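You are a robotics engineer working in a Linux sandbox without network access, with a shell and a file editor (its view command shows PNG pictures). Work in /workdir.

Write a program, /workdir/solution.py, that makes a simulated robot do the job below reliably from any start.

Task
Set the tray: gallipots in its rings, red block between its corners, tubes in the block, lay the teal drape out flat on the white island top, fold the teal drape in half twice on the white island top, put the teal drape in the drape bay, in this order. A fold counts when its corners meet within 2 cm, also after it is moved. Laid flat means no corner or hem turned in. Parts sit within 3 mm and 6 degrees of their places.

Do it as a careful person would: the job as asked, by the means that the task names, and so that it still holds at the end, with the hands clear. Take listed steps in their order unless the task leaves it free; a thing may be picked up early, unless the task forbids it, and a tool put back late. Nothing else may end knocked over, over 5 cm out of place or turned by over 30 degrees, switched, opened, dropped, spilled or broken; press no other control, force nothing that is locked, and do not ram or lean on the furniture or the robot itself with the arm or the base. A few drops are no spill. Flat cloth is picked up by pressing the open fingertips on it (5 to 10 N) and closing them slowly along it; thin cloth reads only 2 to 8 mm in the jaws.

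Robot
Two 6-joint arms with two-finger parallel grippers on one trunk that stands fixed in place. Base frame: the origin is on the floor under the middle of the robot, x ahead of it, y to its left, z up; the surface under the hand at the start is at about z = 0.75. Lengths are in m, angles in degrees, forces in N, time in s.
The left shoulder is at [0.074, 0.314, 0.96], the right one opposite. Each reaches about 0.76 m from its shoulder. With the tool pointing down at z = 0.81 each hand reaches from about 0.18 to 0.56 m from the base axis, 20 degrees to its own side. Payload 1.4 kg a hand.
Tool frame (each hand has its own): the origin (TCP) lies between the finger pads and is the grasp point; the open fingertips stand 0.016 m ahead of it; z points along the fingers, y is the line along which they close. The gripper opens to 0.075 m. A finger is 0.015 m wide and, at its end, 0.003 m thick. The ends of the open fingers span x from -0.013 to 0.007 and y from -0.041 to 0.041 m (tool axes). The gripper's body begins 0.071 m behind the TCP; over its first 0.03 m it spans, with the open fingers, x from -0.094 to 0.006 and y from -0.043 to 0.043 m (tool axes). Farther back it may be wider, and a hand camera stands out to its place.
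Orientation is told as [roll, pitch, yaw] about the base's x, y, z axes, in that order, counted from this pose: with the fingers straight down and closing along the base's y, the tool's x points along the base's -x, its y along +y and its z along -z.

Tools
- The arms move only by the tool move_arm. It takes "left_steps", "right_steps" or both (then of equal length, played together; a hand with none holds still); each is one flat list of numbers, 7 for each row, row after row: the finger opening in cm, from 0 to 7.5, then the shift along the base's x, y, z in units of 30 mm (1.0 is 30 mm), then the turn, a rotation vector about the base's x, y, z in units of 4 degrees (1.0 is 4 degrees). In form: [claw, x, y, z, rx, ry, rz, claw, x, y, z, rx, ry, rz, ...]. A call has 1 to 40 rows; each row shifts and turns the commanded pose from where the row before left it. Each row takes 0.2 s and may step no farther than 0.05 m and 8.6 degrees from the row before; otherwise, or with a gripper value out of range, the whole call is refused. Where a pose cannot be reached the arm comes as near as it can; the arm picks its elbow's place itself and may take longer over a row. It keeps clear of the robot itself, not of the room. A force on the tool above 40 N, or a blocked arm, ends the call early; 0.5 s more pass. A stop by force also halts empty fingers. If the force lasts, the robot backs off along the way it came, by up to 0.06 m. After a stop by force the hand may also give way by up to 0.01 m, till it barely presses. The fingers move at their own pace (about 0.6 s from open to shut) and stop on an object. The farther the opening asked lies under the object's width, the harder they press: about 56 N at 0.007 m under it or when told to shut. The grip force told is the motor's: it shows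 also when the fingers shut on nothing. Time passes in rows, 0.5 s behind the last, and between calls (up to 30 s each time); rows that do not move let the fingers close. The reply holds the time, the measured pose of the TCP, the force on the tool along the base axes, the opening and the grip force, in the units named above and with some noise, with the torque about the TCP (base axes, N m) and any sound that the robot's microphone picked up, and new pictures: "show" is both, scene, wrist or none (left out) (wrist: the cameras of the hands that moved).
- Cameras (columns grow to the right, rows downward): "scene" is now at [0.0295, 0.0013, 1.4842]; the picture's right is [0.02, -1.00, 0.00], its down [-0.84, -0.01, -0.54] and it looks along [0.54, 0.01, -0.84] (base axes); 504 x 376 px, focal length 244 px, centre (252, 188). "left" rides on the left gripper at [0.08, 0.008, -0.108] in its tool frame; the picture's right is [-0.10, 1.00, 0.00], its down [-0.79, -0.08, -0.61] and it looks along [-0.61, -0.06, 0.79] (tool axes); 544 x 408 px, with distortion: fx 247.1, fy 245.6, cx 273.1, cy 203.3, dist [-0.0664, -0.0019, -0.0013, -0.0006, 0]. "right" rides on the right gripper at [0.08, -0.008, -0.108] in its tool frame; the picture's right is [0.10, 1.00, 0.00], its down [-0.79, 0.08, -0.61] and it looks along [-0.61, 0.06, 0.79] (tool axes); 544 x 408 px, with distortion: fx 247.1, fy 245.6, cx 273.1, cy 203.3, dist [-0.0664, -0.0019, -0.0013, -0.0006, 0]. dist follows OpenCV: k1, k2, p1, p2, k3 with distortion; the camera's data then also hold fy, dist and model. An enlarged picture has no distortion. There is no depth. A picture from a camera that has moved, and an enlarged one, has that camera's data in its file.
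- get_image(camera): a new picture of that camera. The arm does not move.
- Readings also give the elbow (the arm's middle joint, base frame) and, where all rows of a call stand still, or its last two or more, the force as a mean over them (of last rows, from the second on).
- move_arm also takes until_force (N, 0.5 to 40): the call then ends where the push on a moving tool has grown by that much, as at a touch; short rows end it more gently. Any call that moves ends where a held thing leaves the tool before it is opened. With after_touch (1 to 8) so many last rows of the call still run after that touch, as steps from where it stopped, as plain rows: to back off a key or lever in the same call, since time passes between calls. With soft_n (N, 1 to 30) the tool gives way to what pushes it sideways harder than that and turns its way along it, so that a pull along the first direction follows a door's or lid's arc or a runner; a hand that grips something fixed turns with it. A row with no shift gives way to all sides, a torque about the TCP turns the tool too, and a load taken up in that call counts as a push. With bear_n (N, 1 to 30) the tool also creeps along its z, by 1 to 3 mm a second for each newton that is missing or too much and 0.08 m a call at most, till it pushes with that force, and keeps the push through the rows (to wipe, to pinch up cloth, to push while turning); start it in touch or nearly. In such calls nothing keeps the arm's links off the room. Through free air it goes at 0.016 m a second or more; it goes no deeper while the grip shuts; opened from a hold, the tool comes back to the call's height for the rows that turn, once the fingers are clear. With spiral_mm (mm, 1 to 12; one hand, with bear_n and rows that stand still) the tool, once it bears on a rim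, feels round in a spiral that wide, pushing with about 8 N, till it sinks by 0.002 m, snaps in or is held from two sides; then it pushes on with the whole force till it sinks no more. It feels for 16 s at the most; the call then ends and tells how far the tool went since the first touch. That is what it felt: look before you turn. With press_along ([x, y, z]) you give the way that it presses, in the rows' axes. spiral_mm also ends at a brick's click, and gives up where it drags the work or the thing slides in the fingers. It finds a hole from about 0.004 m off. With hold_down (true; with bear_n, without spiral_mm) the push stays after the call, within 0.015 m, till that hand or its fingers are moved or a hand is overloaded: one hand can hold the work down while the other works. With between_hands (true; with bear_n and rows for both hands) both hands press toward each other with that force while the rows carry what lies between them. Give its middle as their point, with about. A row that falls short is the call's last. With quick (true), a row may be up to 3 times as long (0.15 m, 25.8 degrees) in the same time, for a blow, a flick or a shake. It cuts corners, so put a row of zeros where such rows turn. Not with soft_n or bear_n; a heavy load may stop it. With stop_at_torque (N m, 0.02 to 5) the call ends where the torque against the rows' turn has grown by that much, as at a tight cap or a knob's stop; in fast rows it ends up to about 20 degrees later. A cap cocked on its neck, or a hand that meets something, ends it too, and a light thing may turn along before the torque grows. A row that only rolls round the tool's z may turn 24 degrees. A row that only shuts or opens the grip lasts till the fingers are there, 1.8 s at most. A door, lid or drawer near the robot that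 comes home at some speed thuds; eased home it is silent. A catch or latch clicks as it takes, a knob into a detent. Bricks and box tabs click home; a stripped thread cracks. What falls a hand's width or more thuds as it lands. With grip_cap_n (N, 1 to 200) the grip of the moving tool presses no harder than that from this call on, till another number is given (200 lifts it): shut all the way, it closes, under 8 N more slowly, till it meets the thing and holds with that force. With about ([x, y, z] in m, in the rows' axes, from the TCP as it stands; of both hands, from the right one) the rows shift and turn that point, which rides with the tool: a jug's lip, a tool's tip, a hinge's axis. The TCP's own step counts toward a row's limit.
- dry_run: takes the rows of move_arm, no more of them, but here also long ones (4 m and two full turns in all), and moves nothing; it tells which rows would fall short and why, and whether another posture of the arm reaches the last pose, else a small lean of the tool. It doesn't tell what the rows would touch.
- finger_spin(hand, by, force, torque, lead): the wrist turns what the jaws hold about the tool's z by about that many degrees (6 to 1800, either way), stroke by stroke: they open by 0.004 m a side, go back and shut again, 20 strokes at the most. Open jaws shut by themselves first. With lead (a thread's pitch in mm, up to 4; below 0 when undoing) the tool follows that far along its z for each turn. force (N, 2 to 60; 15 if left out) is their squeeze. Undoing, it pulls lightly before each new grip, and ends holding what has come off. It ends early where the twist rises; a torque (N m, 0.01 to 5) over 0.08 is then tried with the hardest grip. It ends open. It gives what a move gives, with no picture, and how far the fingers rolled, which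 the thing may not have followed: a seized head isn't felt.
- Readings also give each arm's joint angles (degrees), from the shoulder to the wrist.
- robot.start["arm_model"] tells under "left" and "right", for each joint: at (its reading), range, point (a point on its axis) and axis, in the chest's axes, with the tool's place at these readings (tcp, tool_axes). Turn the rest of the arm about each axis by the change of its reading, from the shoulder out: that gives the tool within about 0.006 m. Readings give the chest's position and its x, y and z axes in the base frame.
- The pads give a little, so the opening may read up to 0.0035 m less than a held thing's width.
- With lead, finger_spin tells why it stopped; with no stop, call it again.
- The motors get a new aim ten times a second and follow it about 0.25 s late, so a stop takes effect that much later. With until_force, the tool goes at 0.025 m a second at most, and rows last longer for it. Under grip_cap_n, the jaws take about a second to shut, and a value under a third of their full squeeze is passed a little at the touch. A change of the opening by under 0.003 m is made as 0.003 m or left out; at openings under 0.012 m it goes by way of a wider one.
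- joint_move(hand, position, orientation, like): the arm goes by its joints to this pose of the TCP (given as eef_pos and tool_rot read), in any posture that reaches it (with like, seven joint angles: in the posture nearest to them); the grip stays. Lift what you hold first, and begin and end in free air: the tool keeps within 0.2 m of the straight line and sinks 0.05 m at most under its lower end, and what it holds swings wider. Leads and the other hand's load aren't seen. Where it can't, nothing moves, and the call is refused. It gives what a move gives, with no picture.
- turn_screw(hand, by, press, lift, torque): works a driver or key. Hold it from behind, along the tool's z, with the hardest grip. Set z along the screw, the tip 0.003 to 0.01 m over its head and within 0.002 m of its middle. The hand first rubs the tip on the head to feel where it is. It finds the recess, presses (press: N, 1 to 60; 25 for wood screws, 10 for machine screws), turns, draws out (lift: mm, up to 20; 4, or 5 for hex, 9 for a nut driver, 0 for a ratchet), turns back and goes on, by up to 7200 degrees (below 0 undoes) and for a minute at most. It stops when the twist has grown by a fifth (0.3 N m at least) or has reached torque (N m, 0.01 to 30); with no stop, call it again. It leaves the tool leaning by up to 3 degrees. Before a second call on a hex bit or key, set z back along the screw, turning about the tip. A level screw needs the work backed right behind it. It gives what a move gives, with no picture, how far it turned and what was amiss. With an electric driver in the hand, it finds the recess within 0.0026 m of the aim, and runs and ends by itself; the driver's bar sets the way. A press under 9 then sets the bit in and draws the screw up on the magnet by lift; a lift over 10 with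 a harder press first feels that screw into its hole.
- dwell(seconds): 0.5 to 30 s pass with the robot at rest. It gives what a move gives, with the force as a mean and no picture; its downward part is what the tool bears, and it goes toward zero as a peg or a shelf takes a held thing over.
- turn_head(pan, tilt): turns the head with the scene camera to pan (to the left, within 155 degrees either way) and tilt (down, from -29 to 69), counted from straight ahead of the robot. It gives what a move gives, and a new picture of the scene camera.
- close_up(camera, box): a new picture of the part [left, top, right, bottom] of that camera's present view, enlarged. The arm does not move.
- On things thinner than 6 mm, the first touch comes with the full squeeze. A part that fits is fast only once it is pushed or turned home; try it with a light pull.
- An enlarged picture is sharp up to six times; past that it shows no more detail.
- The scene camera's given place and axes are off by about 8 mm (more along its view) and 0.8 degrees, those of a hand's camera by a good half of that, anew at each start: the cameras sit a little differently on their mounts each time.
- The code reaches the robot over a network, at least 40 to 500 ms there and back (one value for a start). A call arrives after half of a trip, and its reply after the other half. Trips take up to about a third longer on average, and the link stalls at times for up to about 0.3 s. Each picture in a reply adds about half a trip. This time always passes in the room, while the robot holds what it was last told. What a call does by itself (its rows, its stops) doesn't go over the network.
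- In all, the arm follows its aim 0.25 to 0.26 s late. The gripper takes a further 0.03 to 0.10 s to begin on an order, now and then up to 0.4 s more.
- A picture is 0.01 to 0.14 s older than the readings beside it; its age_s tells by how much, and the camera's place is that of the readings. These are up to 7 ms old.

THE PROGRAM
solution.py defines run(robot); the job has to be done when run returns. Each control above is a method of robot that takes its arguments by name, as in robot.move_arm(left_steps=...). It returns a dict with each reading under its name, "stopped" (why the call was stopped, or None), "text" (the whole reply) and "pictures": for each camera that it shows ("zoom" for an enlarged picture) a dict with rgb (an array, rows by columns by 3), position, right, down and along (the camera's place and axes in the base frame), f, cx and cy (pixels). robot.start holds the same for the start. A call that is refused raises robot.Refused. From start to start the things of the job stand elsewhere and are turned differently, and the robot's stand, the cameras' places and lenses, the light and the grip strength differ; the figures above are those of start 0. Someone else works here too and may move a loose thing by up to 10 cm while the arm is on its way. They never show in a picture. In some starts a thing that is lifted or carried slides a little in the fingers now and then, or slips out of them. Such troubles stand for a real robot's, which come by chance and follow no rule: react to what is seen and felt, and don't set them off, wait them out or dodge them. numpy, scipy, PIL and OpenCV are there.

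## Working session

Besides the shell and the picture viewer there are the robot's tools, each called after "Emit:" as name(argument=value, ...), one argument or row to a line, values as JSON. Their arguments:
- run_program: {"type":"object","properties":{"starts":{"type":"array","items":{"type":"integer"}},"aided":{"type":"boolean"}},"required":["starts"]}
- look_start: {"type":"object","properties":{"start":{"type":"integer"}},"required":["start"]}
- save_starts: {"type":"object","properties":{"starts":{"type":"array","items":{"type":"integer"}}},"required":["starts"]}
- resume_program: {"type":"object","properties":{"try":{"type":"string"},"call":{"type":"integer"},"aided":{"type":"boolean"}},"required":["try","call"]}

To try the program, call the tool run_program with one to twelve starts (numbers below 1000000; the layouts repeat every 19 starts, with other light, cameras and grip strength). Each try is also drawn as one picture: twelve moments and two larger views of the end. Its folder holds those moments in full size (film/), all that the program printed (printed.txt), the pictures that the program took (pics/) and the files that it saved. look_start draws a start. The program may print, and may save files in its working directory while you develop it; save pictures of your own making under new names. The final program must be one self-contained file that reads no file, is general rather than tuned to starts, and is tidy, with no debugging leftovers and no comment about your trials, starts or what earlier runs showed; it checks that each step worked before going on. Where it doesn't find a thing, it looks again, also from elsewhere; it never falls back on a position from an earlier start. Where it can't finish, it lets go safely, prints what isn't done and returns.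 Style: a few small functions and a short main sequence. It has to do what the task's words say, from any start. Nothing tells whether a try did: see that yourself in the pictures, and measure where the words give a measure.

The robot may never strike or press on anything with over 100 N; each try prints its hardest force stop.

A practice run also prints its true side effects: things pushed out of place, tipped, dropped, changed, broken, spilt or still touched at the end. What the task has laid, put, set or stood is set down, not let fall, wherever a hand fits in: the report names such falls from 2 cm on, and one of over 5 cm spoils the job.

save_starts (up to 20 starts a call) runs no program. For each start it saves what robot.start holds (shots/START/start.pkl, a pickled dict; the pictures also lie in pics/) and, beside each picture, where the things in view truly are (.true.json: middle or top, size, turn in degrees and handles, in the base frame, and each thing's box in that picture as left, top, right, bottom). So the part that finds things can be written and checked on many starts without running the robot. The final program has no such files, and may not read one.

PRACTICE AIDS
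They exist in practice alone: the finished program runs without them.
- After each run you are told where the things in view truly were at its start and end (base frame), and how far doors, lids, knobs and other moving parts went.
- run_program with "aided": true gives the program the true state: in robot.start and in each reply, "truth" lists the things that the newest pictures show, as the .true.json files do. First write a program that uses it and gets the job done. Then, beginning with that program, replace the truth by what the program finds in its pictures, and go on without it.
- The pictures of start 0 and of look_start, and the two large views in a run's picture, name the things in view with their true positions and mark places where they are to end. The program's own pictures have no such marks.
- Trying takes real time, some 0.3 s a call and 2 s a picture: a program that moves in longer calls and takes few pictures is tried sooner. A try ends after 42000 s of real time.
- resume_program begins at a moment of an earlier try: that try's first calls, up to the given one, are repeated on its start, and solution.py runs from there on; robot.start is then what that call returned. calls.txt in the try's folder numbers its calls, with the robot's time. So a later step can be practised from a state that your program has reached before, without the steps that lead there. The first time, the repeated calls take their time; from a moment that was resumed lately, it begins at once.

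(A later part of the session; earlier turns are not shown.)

```bash
cd /workdir && cat dev/p2_calib.py dev/p3_parts.py dev/e23.py; grep -n -A14 "^def easiest" tmp/p5_070.py
```

```text
# ---------------------------------------------------------------- outlines and shapes

def colours(view, blur=0.7):
    return cv2.split(cv2.GaussianBlur(view.rgb, (0, 0), blur))


def grown(mask, pixels):
    return cv2.dilate(mask.astype(np.uint8), np.ones((3, 3)), iterations=int(pixels)) > 0


def blobs(mask, least=10):
    """The connected parts of a mask, largest first."""
    count, labels, stats, _ = cv2.connectedComponentsWithStats(mask.astype(np.uint8))
    areas = stats[1:, cv2.CC_STAT_AREA]
    return [labels == index + 1 for index in np.argsort(-areas)[:40] if areas[index] >= least]


def pixels_of(mask):
    return np.argwhere(mask)[:, ::-1]


def outline(view, mask, shade):
    """Pixels round a mask, each moved to where the shade rises most steeply outwards."""
    contours = cv2.findContours(mask.astype(np.uint8), cv2.RETR_LIST, cv2.CHAIN_APPROX_NONE)[0]
    pixels = np.vstack([contour[:, 0] for contour in contours if len(contour) > 10] + [np.zeros((0, 2), int)])
    if not len(pixels):
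        return pixels
    pixels = pixels[::1 + len(pixels) // 1500]
    soft = cv2.GaussianBlur(mask.astype(np.float32), (0, 0), 1.2)
    slope = np.stack([cv2.Sobel(soft, -1, 1, 0), cv2.Sobel(soft, -1, 0, 1)], axis=-1)
    out = -unit(slope[pixels[:, 1], pixels[:, 0]] + 1e-6)
    steps = np.arange(-2.5, 4.1, 0.25)
    profile = sample(shade, pixels[:, None] + out[:, None] * steps[:, None])
    rise = profile[:, 4:] - profile[:, :-4]
    best, top = rise.argmax(1), rise.max(1)
    weight = np.maximum(rise - 0.6 * top[:, None], 0) * (np.abs(np.arange(rise.shape[1]) - best[:, None]) < 7)
    pixels = pixels + out * (weight @ steps[2:-2] / (weight.sum(1) + 1e-9))[:, None]
    return pixels[(top > 6) & (best > 0) & (best < rise.shape[1] - 1) & view.shows(pixels)]


def box_distance(x, y, half_x, half_y):
    dx, dy = np.abs(x) - half_x, np.abs(y) - half_y
    return np.hypot(np.maximum(dx, 0), np.maximum(dy, 0)) + np.minimum(np.maximum(dx, dy), 0)


def robust_fit(misses, start, sizes, scales):
    """Least squares that heeds outliers less and less."""
    for scale in scales:
        fit = least_squares(misses, start, loss="cauchy", f_scale=scale, x_scale=sizes, max_nfev=30)
        start = fit.x
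    return fit


# ---------------------------------------------------------------- the tray's blue marks

# The tray's frame lies on its floor, in the middle of the row of marks, x towards the drape bay.
RINGS = np.array([[0, 0.0894, 0], [0, 0.0194, 0]])
CORNERS = np.array([0, -0.0738, 0])
MARK_HEIGHT = 0.006
BAY = np.array([0.186, 0, 0])
TRAY_RIM = np.array([[-0.057, 0.13, 0.016], [-0.057, -0.13, 0.016], [0.313, -0.13, 0.016], [0.313, 0.13, 0.016]])


def marks_distance(points):
    """Distance of tray points from the rings and corners, which both widen towards their tops."""
    x, y, z = points.T
    flare = 0.0016 * np.maximum(0, 2 * z / MARK_HEIGHT - 1)
    radius = np.minimum(*[np.hypot(x, y - ring[1]) for ring in RINGS])
    x, y = np.abs(x) - 0.0199, np.abs(y - CORNERS[1]) - 0.0341
    wall, leg = (0.0031 - flare) / 2, 0.00665
    return np.minimum.reduce([np.maximum(radius - 0.0249, 0.0208 + flare - radius),
                              box_distance(x + wall, y + leg, wall, leg), box_distance(x + leg, y + wall, leg, wall)])


def marks_misses(camera, rays):
    """How far rays from a camera, posed in the tray's frame, are from grazing the marks."""
    rays = rays @ camera[:3, :3].T
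    return np.min([marks_distance(meet_level(camera[:3, 3], rays, z)) for z in np.linspace(0, MARK_HEIGHT, 5)], axis=0)


def blue_mask(view):
    red, green, blue = colours(view)
    blueness = (blue - red) / (blue + red + 8)
    sure = (blueness > 0.28) & (blue > green * 1.15) & (blue - red > 20)
    maybe = ((blueness > 0.17) & (blue > green * 1.05)) | (red < 22)
    return cv2.morphologyEx((maybe & grown(sure, max(3, view.lens[0, 0] / 60))).astype(np.uint8),
                            cv2.MORPH_CLOSE, np.ones((3, 3))) > 0


def tray_frame(place):
    return frame(level(place, FLOOR), turn(UP * place[2]))


def grid_of(xs, ys, z):
    return np.stack([*np.meshgrid(xs, ys, indexing="ij"), np.full((len(xs), len(ys)), z)], axis=-1)


def search_tray(view):
    """Where a whole picture shows the marks, as x, y and turn, or None."""
    red, _, blue = colours(view, 0.5)
    grid = grid_of(np.arange(0.1, 0.75, 0.002), np.arange(-0.5, 0.65, 0.002), FLOOR + MARK_HEIGHT / 2)
    blueness = view.sample(np.clip((blue - red) / (blue + red + 30), 0, 0.3), grid)
    patch = grid_of(np.arange(-35, 36) * 0.002, np.arange(-70, 71) * 0.002, 0.0)
    best = (0.45, None)
    for yaw in np.radians(np.arange(-30, 31, 3)):
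        marks = marks_distance(patch.reshape(-1, 3) @ turn(UP * yaw)).reshape(patch.shape[:2]) < 0.0005
        match = cv2.matchTemplate(blueness, cv2.GaussianBlur(marks.astype(np.float32), (0, 0), 1.3),
                                  cv2.TM_CCOEFF_NORMED)
        row, column = np.unravel_index(match.argmax(), match.shape)
        if match.max() > best[0]:
            best = (match.max(), np.r_[grid[row + 35, column + 70, :2], yaw])
    return best[1]


def sight_marks(view, tray, doubt=0.06, hidden=None):
    """The camera's pose in the tray's frame and the covariance of that finding, or None."""
    pixels = outline(view, blue_mask(view), view.rgb[..., 0] * 0.8 + view.rgb[..., 1] * 0.2)
    if hidden is not None:
        pixels = pixels[~hidden[tuple(np.round(pixels).astype(int).T[::-1])]]
    guess, rays = np.linalg.inv(tray) @ view.pose, view.local_rays(pixels)
    points = meet_level(guess[:3, 3], rays @ guess[:3, :3].T, 0.003)
    near = marks_distance(points) < doubt + 0.005
    rays, points = rays[near], points[near][::1 + near.sum() // 100]
    if len(rays) < 120:
        return None

    def camera(twist):
        return frame(twist[:3], turn(twist[3:])) @ guess

    def misses(twist, skip, stiffness):
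        pose = camera(twist)
        return np.r_[marks_misses(pose, rays[::skip]) * guess[2, 3] / pose[2, 3], twist[2:] * [4, 1, 1, 1] * stiffness]

    def mismatch(twist):
        return np.clip(marks_distance(points @ turn(twist[3:]).T + twist[:3]), 0, 0.006).sum()
    shifts, starts = np.arange(-doubt, doubt + 1e-6, 0.005), []
    for start in sorted((np.array([x, y, 0, 0, 0, yaw * doubt]) for x in shifts for y in shifts for yaw in (-1.2, 0, 1.2)),
                        key=mismatch):
        if len(starts) < 3 and all(np.linalg.norm((start - other)[:2]) > 0.012 for other in starts):
            starts.append(start)
    sizes = [0.002] * 3 + [0.02] * 3
    rough = min((robust_fit(lambda twist: misses(twist, 4, 0.002 / doubt), start, sizes, [0.006, 0.002])
                 for start in starts), key=lambda fit: fit.cost)
    fit = robust_fit(lambda twist: misses(twist, 1, 0.0003 / doubt), rough.x, sizes, [0.001, 0.0004])
    blur = max(0.0007, 0.8 * np.linalg.norm(guess[:3, 3]) / view.lens[0, 0])
    if np.percentile(np.abs(fit.fun), 70) > blur or np.linalg.norm(fit.x[3:]) > 0.17 or abs(fit.x[2]) > 0.03:
        return None
    return camera(fit.x), np.linalg.inv(fit.jac.T @ fit.jac + 1e-9 * np.eye(6)) * 0.0008 ** 2


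def sight_fingertips(view, arm):
    """Rays to the two open fingertips in the camera's axes, or None."""
    shade, tips = cv2.GaussianBlur(view.rgb.max(2), (0, 0), 0.7), []
    for column, row in view.project(placed(arm.pose, FINGERTIPS)).astype(int):
        part = cv2.resize(shade[row - 35:row + 45, column - 30:column + 30], None, fx=4, fy=4,
                          interpolation=cv2.INTER_CUBIC)
        dark, bright = np.percentile(part[-40:], 15), np.median(part[:60])
        finger = [blob for blob in blobs(part < dark + 0.4 * (bright - dark)) if blob[-1].any()]
        if bright < 2 * dark or not finger:
            return None
        columns, rows = pixels_of(finger[0]).T
        tips.append([column - 30.4 + columns[rows < rows.min() + 8].mean() / 4, row - 35.4 + rows.min() / 4])
    return unit(view.local_rays(tips))


FINGERTIPS = np.array([[0.003, 0.0392, 0.0155], [0.003, -0.0392, 0.0155]])
ARM_DOUBT = np.r_[np.radians([0.6, 0.6, 0.8, 3, 3, 3]), [0.005] * 3, np.radians([0.45] * 3)]
HEAD_DOUBT = np.r_[0.006, 0.006, 0.012, np.radians([0.8] * 3)]
SIGHT_DOUBT = np.r_[[0.001] * 3, np.radians([0.2] * 3)]


def calibrate(rig, place, sightings, fingertips):
    """Finds the tray's place and the errors of arms and cameras that agree with all sightings."""
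    owners = {rig.left: slice(3, 15), rig.right: slice(15, 27), None: slice(27, 33)}
    doubts = np.r_[ARM_DOUBT, ARM_DOUBT, HEAD_DOUBT]
    weights = [np.linalg.cholesky(np.linalg.inv(spread + np.diag(SIGHT_DOUBT ** 2))).T for *_, spread in sightings]

    def misses(values):
        found = [values[3:] / doubts]
        for (arm, view, camera, _), weight in zip(sightings, weights):
            twist = np.linalg.inv(tray_frame(values)) @ view.correct(view.told, values[owners[arm]])
            found.append(weight @ gap(np.eye(4), twist @ np.linalg.inv(camera)))
        for arm, on_tool, rays in fingertips:
            mount = values[owners[arm]][6:]
            expected = placed(np.linalg.inv(shifted(on_tool, mount[:3], mount[3:])), FINGERTIPS)
            found.append(np.ravel(unit(expected) - rays) / 0.003)
        return np.concatenate(found)
    values = least_squares(misses, np.r_[place, np.zeros(30)], loss="soft_l1", f_scale=2, x_scale=0.01).x
    for arm in rig.arms:
        arm.offsets, arm.mount = np.split(values[owners[arm]], 2)
    rig.head_errors = values[owners[None]]
    rig.scene.refresh()
    return tray_frame(values)


def rest_pose(arm):
    side = np.sign(arm.points[0, 1])
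    return hand_pose([0.17, side * 0.53, 0.94], side * 50)


def viewing_pose(point, yaw, lean, distance):
    """A hand pose from which the camera sees the point above the fingertips."""
    pose = hand_pose(point, yaw, lean)
    eye, sight = np.array([0.08, 0, -0.108]), unit(np.array([-0.22, 0, 0.97]))
    return shifted(pose, -pose[:3, :3] @ (eye + sight * distance))


def head_views(rig):
    """Whole pictures from the head, first towards the middle of the work and then round about."""
    for pan, tilt in ((-6, 58), (-30, 55), (20, 55), (0, 45)):
        rig.scene = rig.view(rig.call("turn_head", pan=pan, tilt=tilt)["pictures"]["scene"])
        yield rig.scene


def get_bearings(rig):
    """Finds the tray, and learns from its marks how the cameras and the hands really stand."""
    rig.travel({arm: rest_pose(arm) for arm in rig.arms})
    place = next((place for place in map(search_tray, head_views(rig)) if place is not None), None)
    if place is None:
        raise Failed("the tray's marks were not found")
    tray, sightings, fingertips = tray_frame(place), [], []
    view = rig.zoom(placed(tray, [[-0.04, 0.14, 0], [0.04, -0.14, 0]]))
    seen = sight_marks(view, tray, 0.015)
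    if not seen:
        raise Failed("the tray's marks were not made out")
    sightings.append((None, view, *seen))
    for arm in rig.arms:
        wanted, middle = len(sightings) + 4, arm.bearing(tray[:3, 3]) * 0.7
        for yaw, lean, distance in ((-40, 10, 0.24), (0, 0, 0.18), (40, 15, 0.22), (0, 28, 0.2),
                                    (-20, 20, 0.26), (20, 10, 0.26)):
            poses = (viewing_pose(placed(tray, [0, -0.002 * more, 0]), middle + yaw, lean + more, distance)
                     for more in range(0, 36, 4))
            pose = next((pose for pose in poses if arm.reaches(pose)), None)
            if pose is None:
                continue
            rig.travel({arm: pose})
            view = rig.look(arm)
            seen, tips = sight_marks(view, tray), sight_fingertips(view, arm)
            if seen:
                sightings.append((arm, view, *seen))
            if tips is not None:
                fingertips.append((arm, np.linalg.inv(arm.told) @ view.told, tips))
            if len(sightings) == wanted:
                break
        if len(sightings) < wanted - 2:
            raise Failed(f"the {arm.side} hand's camera did not find the tray's marks")
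        rig.travel({arm: rest_pose(arm)})
    return calibrate(rig, place, sightings, fingertips)



# ---------------------------------------------------------------- seeing the parts

def circle(radius, z, count=36):
    angles = np.linspace(0, 2 * np.pi, count, endpoint=False)
    return np.c_[radius * np.cos(angles), radius * np.sin(angles), np.full(count, z)]


def darkness(view):
    return -np.log(np.max(colours(view), axis=0) + 30) / 2


def redness(view):
    red, green, _ = colours(view)
    return (red - green) / (red + green + 20)


def pinkness(view):
    tint = redness(view)
    return 3.5 * cv2.GaussianBlur(np.maximum(tint, 0) * ~grown(tint > 0.33, max(2, round(0.0012 * view.lens[0, 0] / 0.17))), (0, 0), 0.8)


class Part:
    """A kind of part. Its frame is in the middle of its foot; `shape` spans what stands out in `tint`."""

    def __init__(self, name, size, shape, tint, grip_at, sunk, foot=TOP):
        self.name, self.size, self.shape, self.tint = name, np.array(size), np.vstack(shape), tint
        self.grip_at, self.sunk, self.foot = grip_at, sunk, foot

    def balls(self, pose):
        """Balls that cover the part."""
        spare = np.maximum(self.size - self.size[0], 0.008) / 2
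        middles = [[0, y, self.size[2] / 2 + z] for y in spare[1] * np.linspace(-1, 1, 3)
                   for z in spare[2] * np.linspace(-1, 1, 4)]
        return np.c_[placed(pose, middles), np.full(len(middles), self.size[0] / 2)]


GALLIPOT = Part("gallipot", [0.042, 0.042, 0.03], circle(0.0201, 0.03), darkness, 0.027, MARK_HEIGHT)
BLOCK = Part("red block", [0.032, 0.06, 0.028],
             [[x, y, z] for x in (-0.0159, 0.0159) for y in (-0.0298, 0.0298) for z in (0, 0.028)], redness, 0.026, MARK_HEIGHT)
TUBE = Part("tube", [0.018, 0.018, 0.08], [circle(0.0068, 0.019), circle(0.0068, 0.0385)], pinkness, 0.072, 0.023, FLOOR)
HOLE = Part("hole", [0.018, 0.018, 0], circle(0.009, 0), darkness, 0, 0)
HOLES = np.array([[0, -0.016, 0.005], [0, 0.016, 0.005]])


def hull_sides(pixels):
    """The corners of the convex hull of some pixels, with each side's run and outward normal."""
    corners = pixels[cv2.convexHull(pixels.astype(np.float32), returnPoints=False)[:, 0]]
    runs = np.roll(corners, -1, axis=0) - corners
    return corners, runs, unit(runs[:, ::-1] * [1, -1] + 1e-9)


def edges_round(view, tint, pixels, reach, skip):
    """The clearest edges, so many pixels in or out from a hull, that lie against something light.

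    Sides between two corners that are marked in `skip` are left out.
    """
    corners, runs, normals = hull_sides(pixels)
    skip = np.isin(corners[:, 0], pixels[skip, 0])
    ends = np.r_[0, np.cumsum(np.linalg.norm(runs, axis=1) * ~(skip & np.roll(skip, -1)))]
    places = np.interp(np.linspace(0, ends[-1], 120, endpoint=False), ends, np.arange(len(ends)))
    side, steps = places.astype(int), np.arange(-reach - 2, reach + 2.1, 0.5)
    lines = (corners[side] + runs[side] * (places % 1)[:, None])[:, None] + normals[side][:, None] * steps[:, None]
< truncated lines 315-370 >
...bs(part.tint(view) > 0.25, 12):
        points = view.on_level(pixels_of(blob), part.foot + part.shape[:, 2].mean())
        middle, sides, angle = cv2.minAreaRect(flat_points(points))
        if 0.5 < min(sides) / np.ptp(part.shape[:, 0]) < 2.5:
            yaw = wrapped(angle + 90 * (sides[0] > sides[1]), 180) if part is BLOCK else 0
            yield frame(level(middle, part.foot), turn(UP * np.radians(yaw)))


def find_parts(view, part, low, high, height_doubt=0.0003, known=()):
    """The poses of all parts of a kind that stand between two corners of a level patch."""
    guesses = rim_guesses(view, low - 0.03, high + 0.03) if part is GALLIPOT else patch_guesses(view, part)
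    doubts = [0.01, 0.01, height_doubt, 1e-3, 1e-3, 0.3 if part is BLOCK else 1e-3]
    poses = (fit_part([view], part, guess, doubts) for guess in (*known, *guesses)
             if np.all((low[:2] < guess[:2, 3]) & (guess[:2, 3] < high[:2])))
    return [pose for pose in poses if pose is not None]


def around(point, radius):
    return point + radius * np.vstack([np.eye(3), -np.eye(3)])


def apart(a, b):
    return np.linalg.norm((a - b)[..., :2], axis=-1)


def nearest(poses, point):
    return min(poses, key=lambda pose: apart(pose[:3, 3], point), default=None)


def upright(point, yaw):
    return frame(point, turn(UP * np.radians(yaw)))


def survey_parts(rig, tray):
    """The poses of the parts on and beside the tray, kind by kind, as the head sees them."""
    low, high = tray[:3, 3] - [0.13, 0.15, 0], tray[:3, 3] + [0.48, 0.3, 0]
    view = rig.zoom([low, high, level([low[0], high[1]], TOP + 0.06), level([high[0], low[1]], TOP)])
    return {part: find_parts(view, part, low, high) for part in (GALLIPOT, BLOCK, TUBE)}


def sight_hole(view, tray, hole):
    """The tray's frame, shifted across the line of sight so that this hole lies where it shows."""
    for part, place, doubt in ((BLOCK, CORNERS, 0.004), (HOLE, hole + UP * TUBE.sunk, 0.0007)):
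        seen = fit_part([view], part, tray @ frame(place), [doubt] * 3 + [0.001, 0.001, 0.02], True)
        if seen is not None:
            sight = unit(seen[:3, 3] - view.origin)
            tray = shifted(tray, np.cross(sight, np.cross(seen[:3, 3] - placed(tray, place), sight)))
    return tray


# ---------------------------------------------------------------- setting the parts

PLACES = [(GALLIPOT, RINGS[1]), (GALLIPOT, RINGS[0]), (BLOCK, CORNERS), (TUBE, CORNERS + HOLES[0]), (TUBE, CORNERS + HOLES[1])]
FINGER = [[-0.002, 0.012], [-0.008, 0], [0.003, 0], [-0.02, -0.02], [-0.006, -0.02], [0.008, -0.02],
          [-0.038, -0.045], [-0.02, -0.045], [0, -0.045], [0.018, -0.045]]


def rim_balls(tray):
    rim = np.vstack([np.linspace(a, b, 24) for a, b in zip(TRAY_RIM, np.roll(TRAY_RIM, 1, axis=0))])
    return np.c_[placed(tray, rim) - UP * 0.006, np.full(len(rim), 0.01)]


def finger_balls(hand, opening):
    points = [[x, side * (opening / 2 + 0.001), z] for x, z in FINGER for side in (-1, 1)]
    return np.c_[placed(hand, points), np.full(len(points), 0.005)]


def backed(hand, distance):
    return shifted(hand, unit(UP - hand[:3, 2]) * distance)


def choose_part(rig, tray, step):
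    """Where the part for this step stands; all else on the table becomes an obstacle."""
    part, place = PLACES[step]
    for _ in head_views(rig):
        found = survey_parts(rig, tray)
        log('NOTE survey', [len(x) for x in found.values()])
        done = [kind.balls(tray @ frame(spot)) for kind, spot in PLACES[:step]]
        loose = [pose for pose in found[part]
                 if all(kind is not part or apart(pose[:3, 3], placed(tray, spot)) > 0.02 for kind, spot in PLACES[:step])]
        chosen = nearest(loose, placed(tray, place))
        if chosen is not None:
            others = [kind.balls(pose) for kind in found for pose in found[kind] if apart(pose[:3, 3], chosen[:3, 3]) > 0.02]
            rig.left.obstacles = np.vstack([rim_balls(tray), *done, *others])
            return chosen
    raise Failed(f"no {part.name} was found standing free")


def choose_grasp(arm, part, pose):
    """The handiest pose of the hand round a part that leaves the fingers room."""
    point = placed(pose, UP * part.grip_at)
    yaws = arm.bearing(point) + np.array([0, -25, 25, -50, 50, -75, 75])
    if part is BLOCK:
        yaws = [wrapped(heading(pose[:3, 0]), 180)]
    hands = (hand_pose(point, yaw, lean) for yaw in yaws for lean in range(0, 51, 5))
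    return easiest(arm, ([hand, shifted(hand, UP * 0.04), backed(hand, 0.09)] for hand in hands
                         if ball_gap(finger_balls(hand, arm.opening), arm.obstacles) > -0.005 * (part is BLOCK)))[0]


def check_held(arm, part):
    if abs(arm.width - part.size[1]) > 0.005:
        raise Slipped(f"the {part.name} is not in the fingers")


def take(rig, arm, part, pose):
    """Closes in on a part, looking at it again and again, and lifts it; returns its pose in the hand."""
    arm.opening = min(OPEN, part.size[1] + 0.02)
    hand = choose_grasp(arm, part, pose)
    rig.travel({arm: backed(hand, 0.09)})
    for back in (0.035, 0, None):
        view = rig.zoom(around(placed(pose, part.shape.mean(0)), 0.05), arm)
        doubt = 0.03 if back else 0.012
        seen = nearest(find_parts(view, part, pose[:3, 3] - doubt, pose[:3, 3] + doubt, 0.01, [pose] * (not back)), pose[:3, 3])
        log('NOTE see', part.name, view.n, QUALITY, None if seen is None else (seen[:3, 3] * 1000).round(1))
        if seen is None:
            raise Slipped(f"the {part.name} is not where it was seen")
        twist = wrapped(heading(seen[:3, 1]) - heading(hand[:3, 1]), 180) if part is BLOCK else 0
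        hand = frame(placed(seen, UP * part.grip_at), turn(UP * np.radians(twist)) @ hand[:3, :3])
        pose = upright(seen[:3, 3], heading(hand[:3, 1]) - 90)
        if back is not None:
            if rig.move({arm: [backed(hand, back)]}, speed=0.06):
                raise Slipped(f"the hand met something on its way to the {part.name}")
            rig.settle({arm: backed(hand, back)}, 0.002, 2)
    held = np.linalg.inv(arm.pose) @ pose
    held[1, 3] = 0
    rig.grip([arm], 0, grip_cap_n=20)
    log('NOTE width', arm.width, 'lean', np.degrees(np.arccos(-hand[2, 2])).round(), 'J3', np.degrees(arm.angles[2]).round())
    check_held(arm, part)
    rig.move({arm: [shifted(hand, UP * 0.042)]}, speed=0.05)
    check_held(arm, part)
    return held


def bring(rig, arm, part, held, tray, place):
    """Carries the part over its place, no higher than need be; returns how it is to be turned on the tray."""
    spins = {GALLIPOT: (0, -25, -50, -90), BLOCK: (0, 180), TUBE: (-50, -70, -90)}[part]
    hand = np.linalg.inv(held)
    end, = easiest(arm, ([tray @ upright(place, spin) @ hand] for spin in spins))
    start = arm.pose
    for height in TOP + np.array([0.046, 0.07, 0.1]):
        way = np.linspace(level((start @ held)[:3, 3], height), level(placed(tray, place), height), 40)
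        below = apart(way[:, None], arm.obstacles[:, :3]).min(0) < part.size[1] / 2 + arm.obstacles[:, 3] + 0.008
        if np.max(arm.obstacles[below, 2:].sum(1), initial=0) < height - 0.004:
            break
    over = shifted(end, UP * max(height - (end @ held)[2, 3], part.sunk + 0.03))
    rig.move({arm: [backed(start, height - (start @ held)[2, 3]), over]}, speed=0.12)
    check_held(arm, part)
    return heading((np.linalg.inv(tray) @ end @ held)[:3, 0])


def watch(rig, part, pose, tray, goal, doubts, footless):
    """The poses of a part, or None, and of the tray, as the left hand sees them; both hands look at a tube."""
    points, views = np.vstack([around(placed(at, UP * 0.02), 0.055) for at in (pose, tray @ goal)]), []
    for arm in rig.arms if part is TUBE else [rig.left]:
        view = rig.zoom(points, arm)
        if part is TUBE:
            seen = sight_hole(view, tray, goal[:3, 3])
        else:
            whole = rig.look(arm)
            marks = sight_marks(whole, tray, 0.01)
            seen = whole.pose @ np.linalg.inv(marks[0]) if marks else tray
        log('NOTE place', view.n, (gap(tray @ goal, seen @ goal) * 1000).round(1)[:3])
        tray = seen if arm is rig.left else tray
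        view.pose = tray @ np.linalg.inv(seen) @ view.pose
        views.append(view)
    seen = fit_part(views, part, pose, doubts, footless)
    if seen is None and part is TUBE:
        seen = fit_part(views[1:], part, pose, doubts, footless)
    log('NOTE part', QUALITY, None if seen is None else (gap(pose, seen) * ([1000] * 3 + [57.3] * 3)).round(1))
    check(part, tray, pose if seen is None else seen)
    return seen, tray


def levers_of(arm, point):
    """How a point that rides with the hand moves as base, shoulder and elbow turn."""
    joints, axes, _ = arm.chain(arm.angles + arm.offsets)
    return np.cross(axes, point - joints)[:3].T


def line_up(rig, arm, foot, mouth, play):
    """Sets base and elbow so that the shoulder alone takes a point in the hand to a mouth just below it.

    Slow joints go in jerks, so this is done by trial; returns the number of trials.
    """
    way = np.sign(arm.way[:3])
    for count in range(80):
        point = placed(arm.pose, foot)
        levers, above = levers_of(arm, point), point[2] - mouth[2]
        short = np.linalg.solve(levers, mouth - point)
        aside = np.linalg.norm(levers - np.outer(levers[:, 1], levers[2] / levers[2, 1]), axis=0)
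        step = np.clip(short * 0.7, -0.006, 0.006) * (np.abs(short) * aside > play)
        step[1] = (np.sign(0.011 - above) + np.sign(0.002 - above)) * 0.0006 / levers[2, 1]
        log('creep', (1000 * (point - mouth)).round(1), (short * aside * 1000).round(1), np.degrees(arm.aim - arm.angles).round(2))
        if not (step.any() or way.any()) or arm.width < 0.005:
            break
        rig.play({arm: [arm.aim + np.r_[step + (np.sign(step) - way) * FRICTION[:3] / 2, 0, 0, 0]]})
        way, arm.way = np.sign(step), np.zeros(6)
    log('NOTE creep', count, (1000 * (point - mouth)).round(1))
    return count


def sink(rig, arm, foot, ends):
    """Takes a point in the hand through these places with the wrist at rest; returns how far it fell short."""
    point, aim, aims = placed(arm.pose, foot), arm.aim, []
    levers = levers_of(arm, point)
    for run in np.diff([point, *ends], axis=0):
        count = 1 + int(np.linalg.norm(run) / 0.004)
        step = np.r_[np.linalg.solve(levers, run) / count, 0, 0, 0]
        way = np.sign(step) * (np.abs(step) > 0.002)
        aim, arm.way = aim + (way - arm.way) * FRICTION / 2, way
        aims += [aim + step * (index + 1) for index in range(count)]
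        aim = aims[-1]
    rig.play({arm: aims})
    log('NOTE sink', (1000 * (placed(arm.pose, foot) - ends[-1])).round(1))
    return (placed(arm.pose, foot) - ends[-1])[2]


def put(rig, arm, part, held, tray, goal):
    """Lowers the held part into its place, looking at both on the way; begins anew if it catches on the rim."""
    for _ in range(8):
        for looks in range(6):
            seen, tray = watch(rig, part, arm.pose @ held, tray, goal, [0.004, 0.002, 0.004, 0.02, 0.05, 0.02], part is TUBE)
            held = held if seen is None else np.linalg.inv(arm.pose) @ seen
            mouth, foot = placed(tray @ goal, UP * part.sunk), held[:3, 3]
            arc = levers_of(arm, mouth)[:, 1] / levers_of(arm, mouth)[2, 1]
            if not looks:
                over = upright(mouth + arc * 0.013, heading((tray @ goal)[:3, 0]))
                rig.move({arm: [over @ np.linalg.inv(held)]}, speed=0.05)
            trials = line_up(rig, arm, foot, mouth, 0.0004 + 0.0001 * looks if part is TUBE and looks else 0.001)
            check_held(arm, part)
            if looks and (not trials or part is not TUBE):
                break
        point, depth = placed(arm.pose, foot), min(part.sunk, 0.008)
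        if sink(rig, arm, foot, [point - arc * (point[2] - mouth[2] + 0.0015), mouth - UP * depth]) < depth / 2:
            sink(rig, arm, foot, [mouth - UP * (part.sunk - 0.001)])
            return tray
        rig.move({arm: [shifted(arm.pose, UP * 0.022)]}, speed=0.05, learn=False)
    raise Failed(f"the {part.name} does not go into its place")


def sits(rig, arm, part, tray, goal):
    """Lets go of the part, and tells whether it stands upright in its place."""
    rig.grip([arm], min(OPEN, part.size[1] + 0.012))
    rig.move({arm: [shifted(arm.pose, UP * 0.035)]}, speed=0.05, learn=False)
    pose, tray = watch(rig, part, tray @ goal, tray, goal, [0.004, 0.004, 0.0002, 0.1, 0.1, 0.1], True)
    if pose is None:
        return False
    off = gap(tray @ goal @ frame(UP * part.size[2] / 2), pose @ frame(UP * part.size[2] / 2))
    log('NOTE sits', (off * ([1000] * 3 + [57.3] * 3)).round(1))
    return np.linalg.norm(off[:3]) < 0.004 and np.linalg.norm(off[3:]) < (0.2 if part is TUBE else 0.1)


def withdraw(rig, arm):
    """Opens the fingers and takes the hand up and back to its resting place."""
    if arm.opening == 0:
        rig.grip([arm], min(OPEN, arm.width + 0.014))
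    rig.move({arm: [backed(arm.pose, max(0, TOP + 0.125 - arm.point[2]))]}, speed=0.12)
    rig.travel({arm: rest_pose(arm)})


def set_part(rig, tray, step):
    part, place = PLACES[step]
    arm = rig.left
    for _ in range(6):
        try:
            pose = choose_part(rig, tray, step)
            if part is TUBE:
                rig.travel({rig.right: hand_pose(placed(tray, place) + UP * 0.16 - toward(50) * 0.19, 50, 17)})
            held = take(rig, arm, part, pose)
            goal = upright(place, bring(rig, arm, part, held, tray, place))
            seated = sits(rig, arm, part, put(rig, arm, part, held, tray, goal), goal)
        except Slipped as e:
            log('NOTE SLIPPED', e)
            seated = False
        for hand in rig.arms if part is TUBE else [arm]:
            withdraw(rig, hand)
        if seated:
            return
    raise Failed(f"a {part.name} would not sit in its place")
@guarded
def run(robot):
    rig,tray=begin(robot); L,R=rig.arms
    for step in range(STEP[0],5): set_part(rig,tray,step); dump(rig,f'step{step}',tray=tray,step=step+1)
    survey_parts(rig,tray); rig.zoom(placed(tray,[[-0.04,0.14,0],[0.06,-0.14,0.05]])); dump(rig,'parts',tray=tray)
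169:def easiest(arm, poses, other=NO_BALLS, force=0):
170-    """The first of some lists of poses that the arm takes at ease, else the least awkward one."""
171-    best = (np.inf, None)
172-    for option in poses:
173-        strain = max(arm.strain(pose, other, force) for pose in option)
174-        if strain == 0:
175-            return option
176-        best = min(best, (strain, option), key=lambda found: found[0])
177-    if best[1] is None:
178-        raise Failed(f"a place is out of the {arm.side} arm's reach")
179-    return best[1]
180-
181-
182-def tip_pose(tip, yaw, lean):
183-    return hand_pose(tip, yaw, lean) @ frame([0, 0, -FINGER_END])
```

```bash
cd /workdir && cat tmp/vm.py; python3 tmp/vm.py 4 0.8 075_10:-1,-2 075_11:-1,-2 075_14:-1,-2 075_0:-1,-2
```

```text
# vm.py cols scale run:n run:n ... (n may be 'z' for all scene zooms after call 24, 'last')
exec(open('/workdir/tmp/dev.py').read())
cols,sc=int(sys.argv[1]),float(sys.argv[2]); ims=[]
for a in sys.argv[3:]:
    run,ns=a.split(':'); run=glob.glob(f'/workdir/runs/{run.replace("_","_start")}')[0].split('/')[-1]
    for n in ns.split(','):
        V=views(run)
        if n=='z': L=[k for k in V if k>24 and lv(run,k).d['side'] is None and lv(run,k).lens[0,0]>300]
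        elif n=='w': L=[k for k in V if k>24 and lv(run,k).d['side']]
        elif n[0]=='-': L=[V[int(n)]]
        else: L=[int(n)]
        for k in L:
            im=cv2.resize(bgr(lv(run,k)),None,fx=sc,fy=sc,interpolation=cv2.INTER_AREA); cv2.putText(im,f'{a.split(":")[0]}#{k}',(3,12),0,0.42,(0,0,255)); ims.append(im)
tile(ims,cols)
```

View /workdir/tmp/m.png

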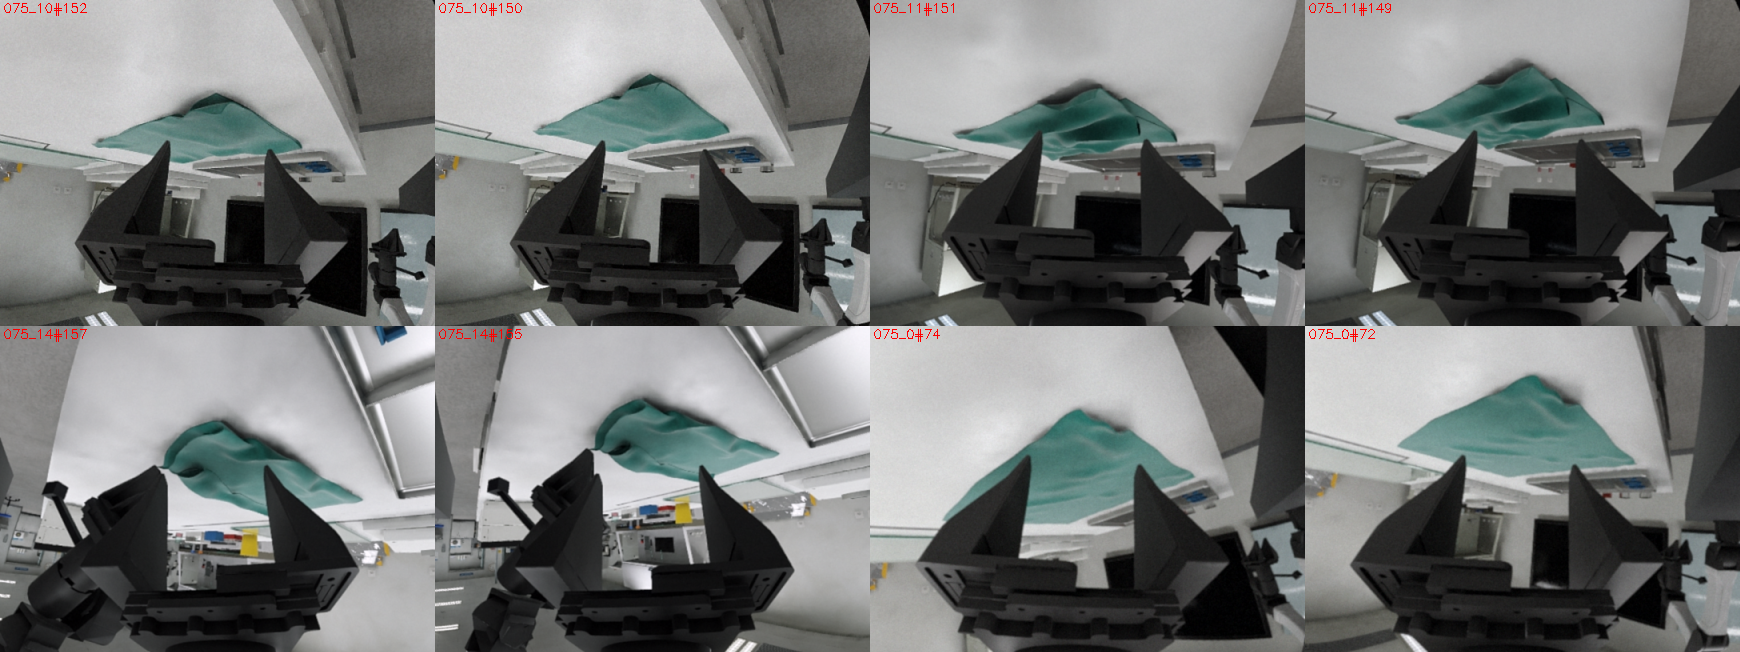

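```bash
cd /workdir && sed -n '/DUMP flat/,$p' runs/075_start3/log.txt | cut -c1-230 | head -48; sed -n '/^def fold/,/^def twist/p;/^def tip_over/,/^$/p' tmp/p5_065.py | head -90
```

```text
DUMP flat at call 70
PEEK 70
#71 turn_head t=181.6 {'pan': -6, 'tilt': 58}
#72 close_up t=None {'camera': 'scene', 'box': [208, 145, 332, 238]}
#73 move_arm t=187.2 | r n=18 at [ 0.2586 -0.2904  0.8272] err [ 1.3 -0.5  1. ][-0.2  0.1 -0.4  0.3 -0.3 -0.4] F[ 3.1 -0.9  0.4] w=0.0745 g=0.1 
#74 get_image t=None {'camera': 'right'} taken
#75 move_arm t=189.8 | r n=4 at [ 0.2777 -0.2571  0.7765] err [ 2.8  1.5 -0.9][ 0.1  0.4 -0.  -1.  -0.1  0.2] F[-4.2 -1.8  1.4] w=0.0745 g=0.1 
#76 move_arm t=192.2 | r n=7 at [ 0.2715 -0.2592  0.7655] err [-3.3 -0.9 -0.5][-0.4 -0.   0.1  0.6 -0.5  0.2] F[ 1.8 -0.5 14.3] w=0.0743 g=0.0 
#77 move_arm t=195.6 | r n=8 at [ 0.265  -0.2556  0.7642] err [-6.1  3.7 -1.9][ 0.3 -0.2  0.9 -0.3 -1.2  0.5] F[1.2 1.1 9.2] w=0.0021 g=34.7 
NOTE key gather r 0.0021 lean 12 [ 2. 17.]
#78 move_arm t=197.0 | r n=2 at [ 0.2731 -0.2594  0.7801] err [ 1.8 -0.5  2.5][-0.5 -0.3 -0.5  0.7 -0.4 -0.2] F[-1.1 -0.6 -0.6] w=0.0021 g=34.3 
#79 move_arm t=201.7 | l n=18 at [0.268  0.0949 0.8259] err [ 0.2  1.6 -0.4][-0.3 -0.   0.1  0.1  0.1  0.3] F[ 1.4 -0.2  2.1] w=0.075 g=0.1 
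#80 get_image t=None {'camera': 'left'} taken
#81 move_arm t=204.0 | l n=3 at [0.2862 0.0739 0.7862] err [-1.4  1.6  8.5][-0.1 -1.5 -0.3  2.1 -0.1  0.1] F[-5.1  3.6  7.5] w=0.0748 g=0.0 
#82 move_arm t=206.4 | l n=7 at [0.2846 0.0742 0.781 ] err [-3.5  1.7 15.2][ 1.  -2.3 -1.   4.4  1.7  0.2] F[-4.4 -1.6 27.1] w=0.0745 g=0.2 
#83 move_arm t=207.8 | l n=2 at [0.2788 0.085  0.7767] err [-1.6  2.9 -1.3][-0.2  0.2  0.   0.6 -0.  -0.2] F[ 2.4 -4.1 -1.2] w=0.075 g=0.1 
#84 move_arm t=210.2 | l n=7 at [0.2767 0.0841 0.7661] err [-3.8  2.   0. ][ 0.3  0.1 -0.3  1.5  0.1  0.1] F[-3.1  1.3 17.7] w=0.0748 g=0.0 
#85 move_arm t=213.0 | l n=8 at [0.271  0.0961 0.7569] err [ -4.7  11.2 -10.1][-0.3  1.   1.4 -0.4  0.9 -0.5] F[ 0.7 -0.4  2.1] w=0.0 g=40.7 
NOTE key gather l 0.0 lean 12 [ 3. -1.]
#86 move_arm t=214.6 | l n=3 at [0.2783 0.0823 0.778 ] err [ 1.8 -2.2  0.6][ 0.   0.  -0.2 -0.4 -0.1 -0.2] F[ 0.   0.2 -2.3] w=0.0 g=40.4 
#87 move_arm t=216.1 | l n=1 at [0.2783 0.0821 0.7784] err [ 1.8 -2.3  1. ][ 0.   0.1 -0.3 -0.2 -0.1 -0.1] F[ 1.   0.3 -1.6] w=0.075 g=0.1 
#88 move_arm t=217.7 | l n=2 at [0.2779 0.0834 0.8156] err [ 1.4 -1.1  0.1][ 0.   0.   0.  -0.4  0.1 -0.1] F[-0.8  1.8 -1.7] w=0.075 g=0.1 
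#89 move_arm t=219.7 | l n=5 at [0.2601 0.1084 0.8282] err [ 0.4 -2.2  1.6][ 0.2  0.1 -0.5  0.4  0.   0.3] F[ 2.7 -3.7 -1.4] w=0.075 g=0.0 
#90 get_image t=None {'camera': 'left'} taken
#91 move_arm t=222.1 | l n=4 at [0.2863 0.0786 0.7743] err [ 0.3 -2.5 -3.4][ 0.2  1.  -0.5 -0.3 -0.2 -0.2] F[-2.6  3.6  0.9] w=0.075 g=0.0 
#92 move_arm t=224.5 | l n=7 at [0.2843 0.0824 0.765 ] err [-1.7  1.4 -0.9][ 0.1 -0.   0.3  0.1  0.2  0.3] F[-1.2 -2.2 13.8] w=0.0748 g=0.1 
#93 move_arm t=227.1 | l n=8 at [0.2809 0.0966 0.757 ] err [ -2.3  13.8 -10. ][-0.9  0.8  1.7 -0.8  0.9 -1. ] F[-0.3  1.2  2.4] w=0.0 g=40.9 
NOTE key gather l 0.0 lean 12 [10. -0.]
#94 move_arm t=228.7 | l n=3 at [0.2826 0.0857 0.7763] err [-1.4  3.1 -1.7][-0.2 -0.1  0.5 -0.1 -0.  -0.4] F[ 0.7  0.1 -1.4] w=0.0 g=41.2 
#95 move_arm t=230.2 | l n=1 at [0.2814 0.0857 0.7769] err [-2.6  3.2 -1.1][-0.2 -0.2  0.5  0.2 -0.3 -0.3] F[ 0.   0.9 -0.9] w=0.075 g=0.1 
#96 move_arm t=231.6 | l n=2 at [0.2834 0.0852 0.8145] err [-0.6  2.6 -1.4][-0.2 -0.1  0.5 -0.2 -0.  -0.2] F[ 0.9  0.2 -1.8] w=0.075 g=0.0 
#97 move_arm t=233.6 | l n=5 at [0.2616 0.1102 0.8254] err [-0.8  1.4 -1.6][-0.2  0.1  0.2 -0.  -0.1 -0.1] F[ 2.4 -1.  -1.7] w=0.075 g=0.1 
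#98 get_image t=None {'camera': 'left'} taken
#99 move_arm t=236.0 | l n=4 at [0.2867 0.0795 0.7751] err [ 0.3 -0.7 -2.2][-0.1  0.3  0.3 -0.8 -0.3 -0.1] F[-2.2  3.7  1.2] w=0.075 g=0.1 
#100 move_arm t=238.6 | l n=7 at [0.2861 0.0795 0.7664] err [-0.7 -0.6  1.3][ 0.4 -0.3  0.1  0.   0.5  0.2] F[-3.   1.6 16.6] w=0.0748 g=0.1 
#101 move_arm t=241.9 | l n=8 at [0.2726 0.0948 0.7549] err [-12.4  14.4 -12.5][-0.3  1.5  0.6  2.4 -0.1 -0.6] F[0.  0.6 1.3] w=0.0 g=40.5 
NOTE key gather l 0.0 lean 18 [4. 5.]
#102 move_arm t=243.7 | l n=4 at [0.2854 0.0799 0.7771] err [-0.6  0.1 -0.2][ 0.1  0.2 -0.4  0.6  0.2  0.3] F[ 1.2  0.  -2.1] w=0.0 g=40.9 
#103 move_arm t=245.2 | l n=1 at [0.2855 0.0798 0.7781] err [-0.6  0.   0.8][ 0.1  0.1 -0.5  0.9  0.2  0.2] F[ 1.1 -0.3 -0.6] w=0.0748 g=0.0 
#104 move_arm t=246.5 | l n=2 at [0.2859 0.0811 0.8136] err [ 0.2  1.3 -1.7][-0.3  0.4 -0.1  0.2 -0.3 -0.2] F[-1.7  0.1 -3. ] w=0.0748 g=0.0 
NOTE FAILED Failed("the drape's corner could not be picked up") [('run', 1671), ('run', 1699), ('cloth_chain', 1694), ('<lambda>', 1691), ('fold', 1461), ('take_near_corners', 1447), ('gather', 1315)]
def tip_over(rig, holds):
    """Leaves a hem that has been carried over: the rear fingers tip it forward."""
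    way = holds[0].inward
    set_down(rig, holds, way, [0.008, 0.02, 0.032], CLOTH)
    for hold in holds:
        hold.aside, hold.roll = -np.sign(hold.arm.pose[:3, 1] @ way) * hold.arm.opening / 2, 6
    arc = np.outer([0, 0.014, 0.028, 0.04], way) + np.outer([0.016, 0.016, 0.009, 0.005], UP)
    carry(rig, {hold: hold.foot + arc for hold in holds}, speed=0.05)
    carry(rig, {hold: [hold.foot + (way + UP) * 0.04, hold.foot + UP * 0.1] for hold in holds})
    rest(rig, rig.arms)

def fold(rig, holds, length, far, shares):
    """Lifts a held hem till the opposite one is drawn in to `far`, and lays its corners on that one's."""
    way, near = holds[0].inward, np.mean([hold.corner[0] for hold in holds])
    ahead, half, high = 0.225 - near, length / 2 - 0.03, length + 0.28 - far
    rise = np.outer([0, ahead, ahead, ahead + 0.02], way) + np.outer([0.06, half, high, half], UP)
    carry(rig, {hold: hold.start + hold.along * 0.002 + rise for hold in holds})
    free, seen = {hold: hold.corner + way * (far + 0.02 - near) for hold in holds}, set()
    for hold in holds:
        hold.roll = -12
    for stages in ([], [(0.5, 0.68), (0.27, 0.44)], [(0.1, 0.24)]):
        if stages:
            carry(rig, {hold: end + half * np.array(stages) @ [-way, UP]
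                        for hold, end in landing_places(holds, free, shares).items()}, speed=0.1)
        for hold in holds[::-1]:
            corner = sight_corner(teal_outline(rig.look(hold.arm)), free[hold], hold.along, -way, 0.06)
            note_free(hold, corner, free)
            if corner is not None:
                for other in set(holds) - seen - {hold}:
                    free[other] = free[other] + corner - free[hold]
                free[hold] = corner
                seen.add(hold)
    ends = landing_places(holds, free, shares)
    carry(rig, {hold: [end + UP * 0.02] for hold, end in ends.items()}, speed=0.08)
    rig.settle({hold.arm: shifted(hold.arm.pose, end + UP * 0.018 - hold.tip) for hold, end in ends.items()}, 0.0015, 2)
    tip_over(rig, holds)


def fold_once(rig, tray):
    left, right, across, way = near_corners(rig)
    holds = [Hold(rig.left, left, across, 0.015, way, -1, lean=15), Hold(rig.right, right, -across, 0.015, way, -1)]
    for hold in holds[::-1]:
        scoop(rig, hold, 1, 0.028, 10)
    holds[0].lean = max(holds[0].lean, 15)
    fold(rig, holds, DRAPE[0], tray[0, 3] + 0.125, (0.55, 0.35))


def took_both_layers(rig, hold):
    """Lifts the corner a little, and tells whether bare table shows where it lay."""
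    carry(rig, {hold: [hold.start + UP * 0.05 + hold.inward * 0.025]}, [12], speed=0.06)
    view = rig.look(hold.arm)
    spots = hold.corner + grid_of([0.006, 0.012, 0.018], [0.006, 0.012, 0.018], 0) @ [hold.inward, hold.along, UP]
    log('NOTE layers', view.sample(teal_mask(view).astype(np.float32), spots).mean(), view.n); corners()
    return view.sample(teal_mask(view).astype(np.float32), spots).mean() < 0.4


def fold_again(rig, tray):
    for bite in (0.034, 0.042, 0.05, 0.042, 0.05):
        left, right, across, way = near_corners(rig)
        corner = Hold(rig.right, right, -across, 0.022, way, 1)
        scoop(rig, corner, 5.5, bite, 20)
        if took_both_layers(rig, corner):
            break
        carry(rig, {corner: [corner.start + UP * 0.02]}, speed=0.06)
        let_go(rig, [corner], CLOTH)
    else:
        raise Failed("the drape's lower layer could not be picked up")
    corner.lean = 25
    carry(rig, {corner: [corner.start + UP * 0.015]}, speed=0.06)
    crease = Hold(rig.left, left, across, 0.012, way, -1, lean=20)
    scoop(rig, crease, 5.5, 0.03, 14)
    corner.lean, crease.lean = 5, 25
    fold(rig, [crease, corner], DRAPE[1], max(0.425, tray[0, 3] + 0.1), (1, 0))


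def iron(rig):
    """Pins the packet at its crease and strokes the top layer out over the corners."""
    left, right, corner, _ = four_corners(survey_drape(rig))
    way, across = unit(corner - right), unit(left - right)
    pin = right + way * 0.025 + across * 0.055
    touch_cloth(rig, rig.left, fingertip_poses(rig.left, [pin], NO_BALLS, 35)[0], 10)
    slide_cloth(rig, rig.right, corner - way * 0.045 + across * 0.022, way * 0.05, 2)
    lift_fingers(rig, [rig.left])
    rest(rig, rig.arms)


def right_rim(tray):
    return placed(tray, TRAY_RIM)[:, 1].min()
```

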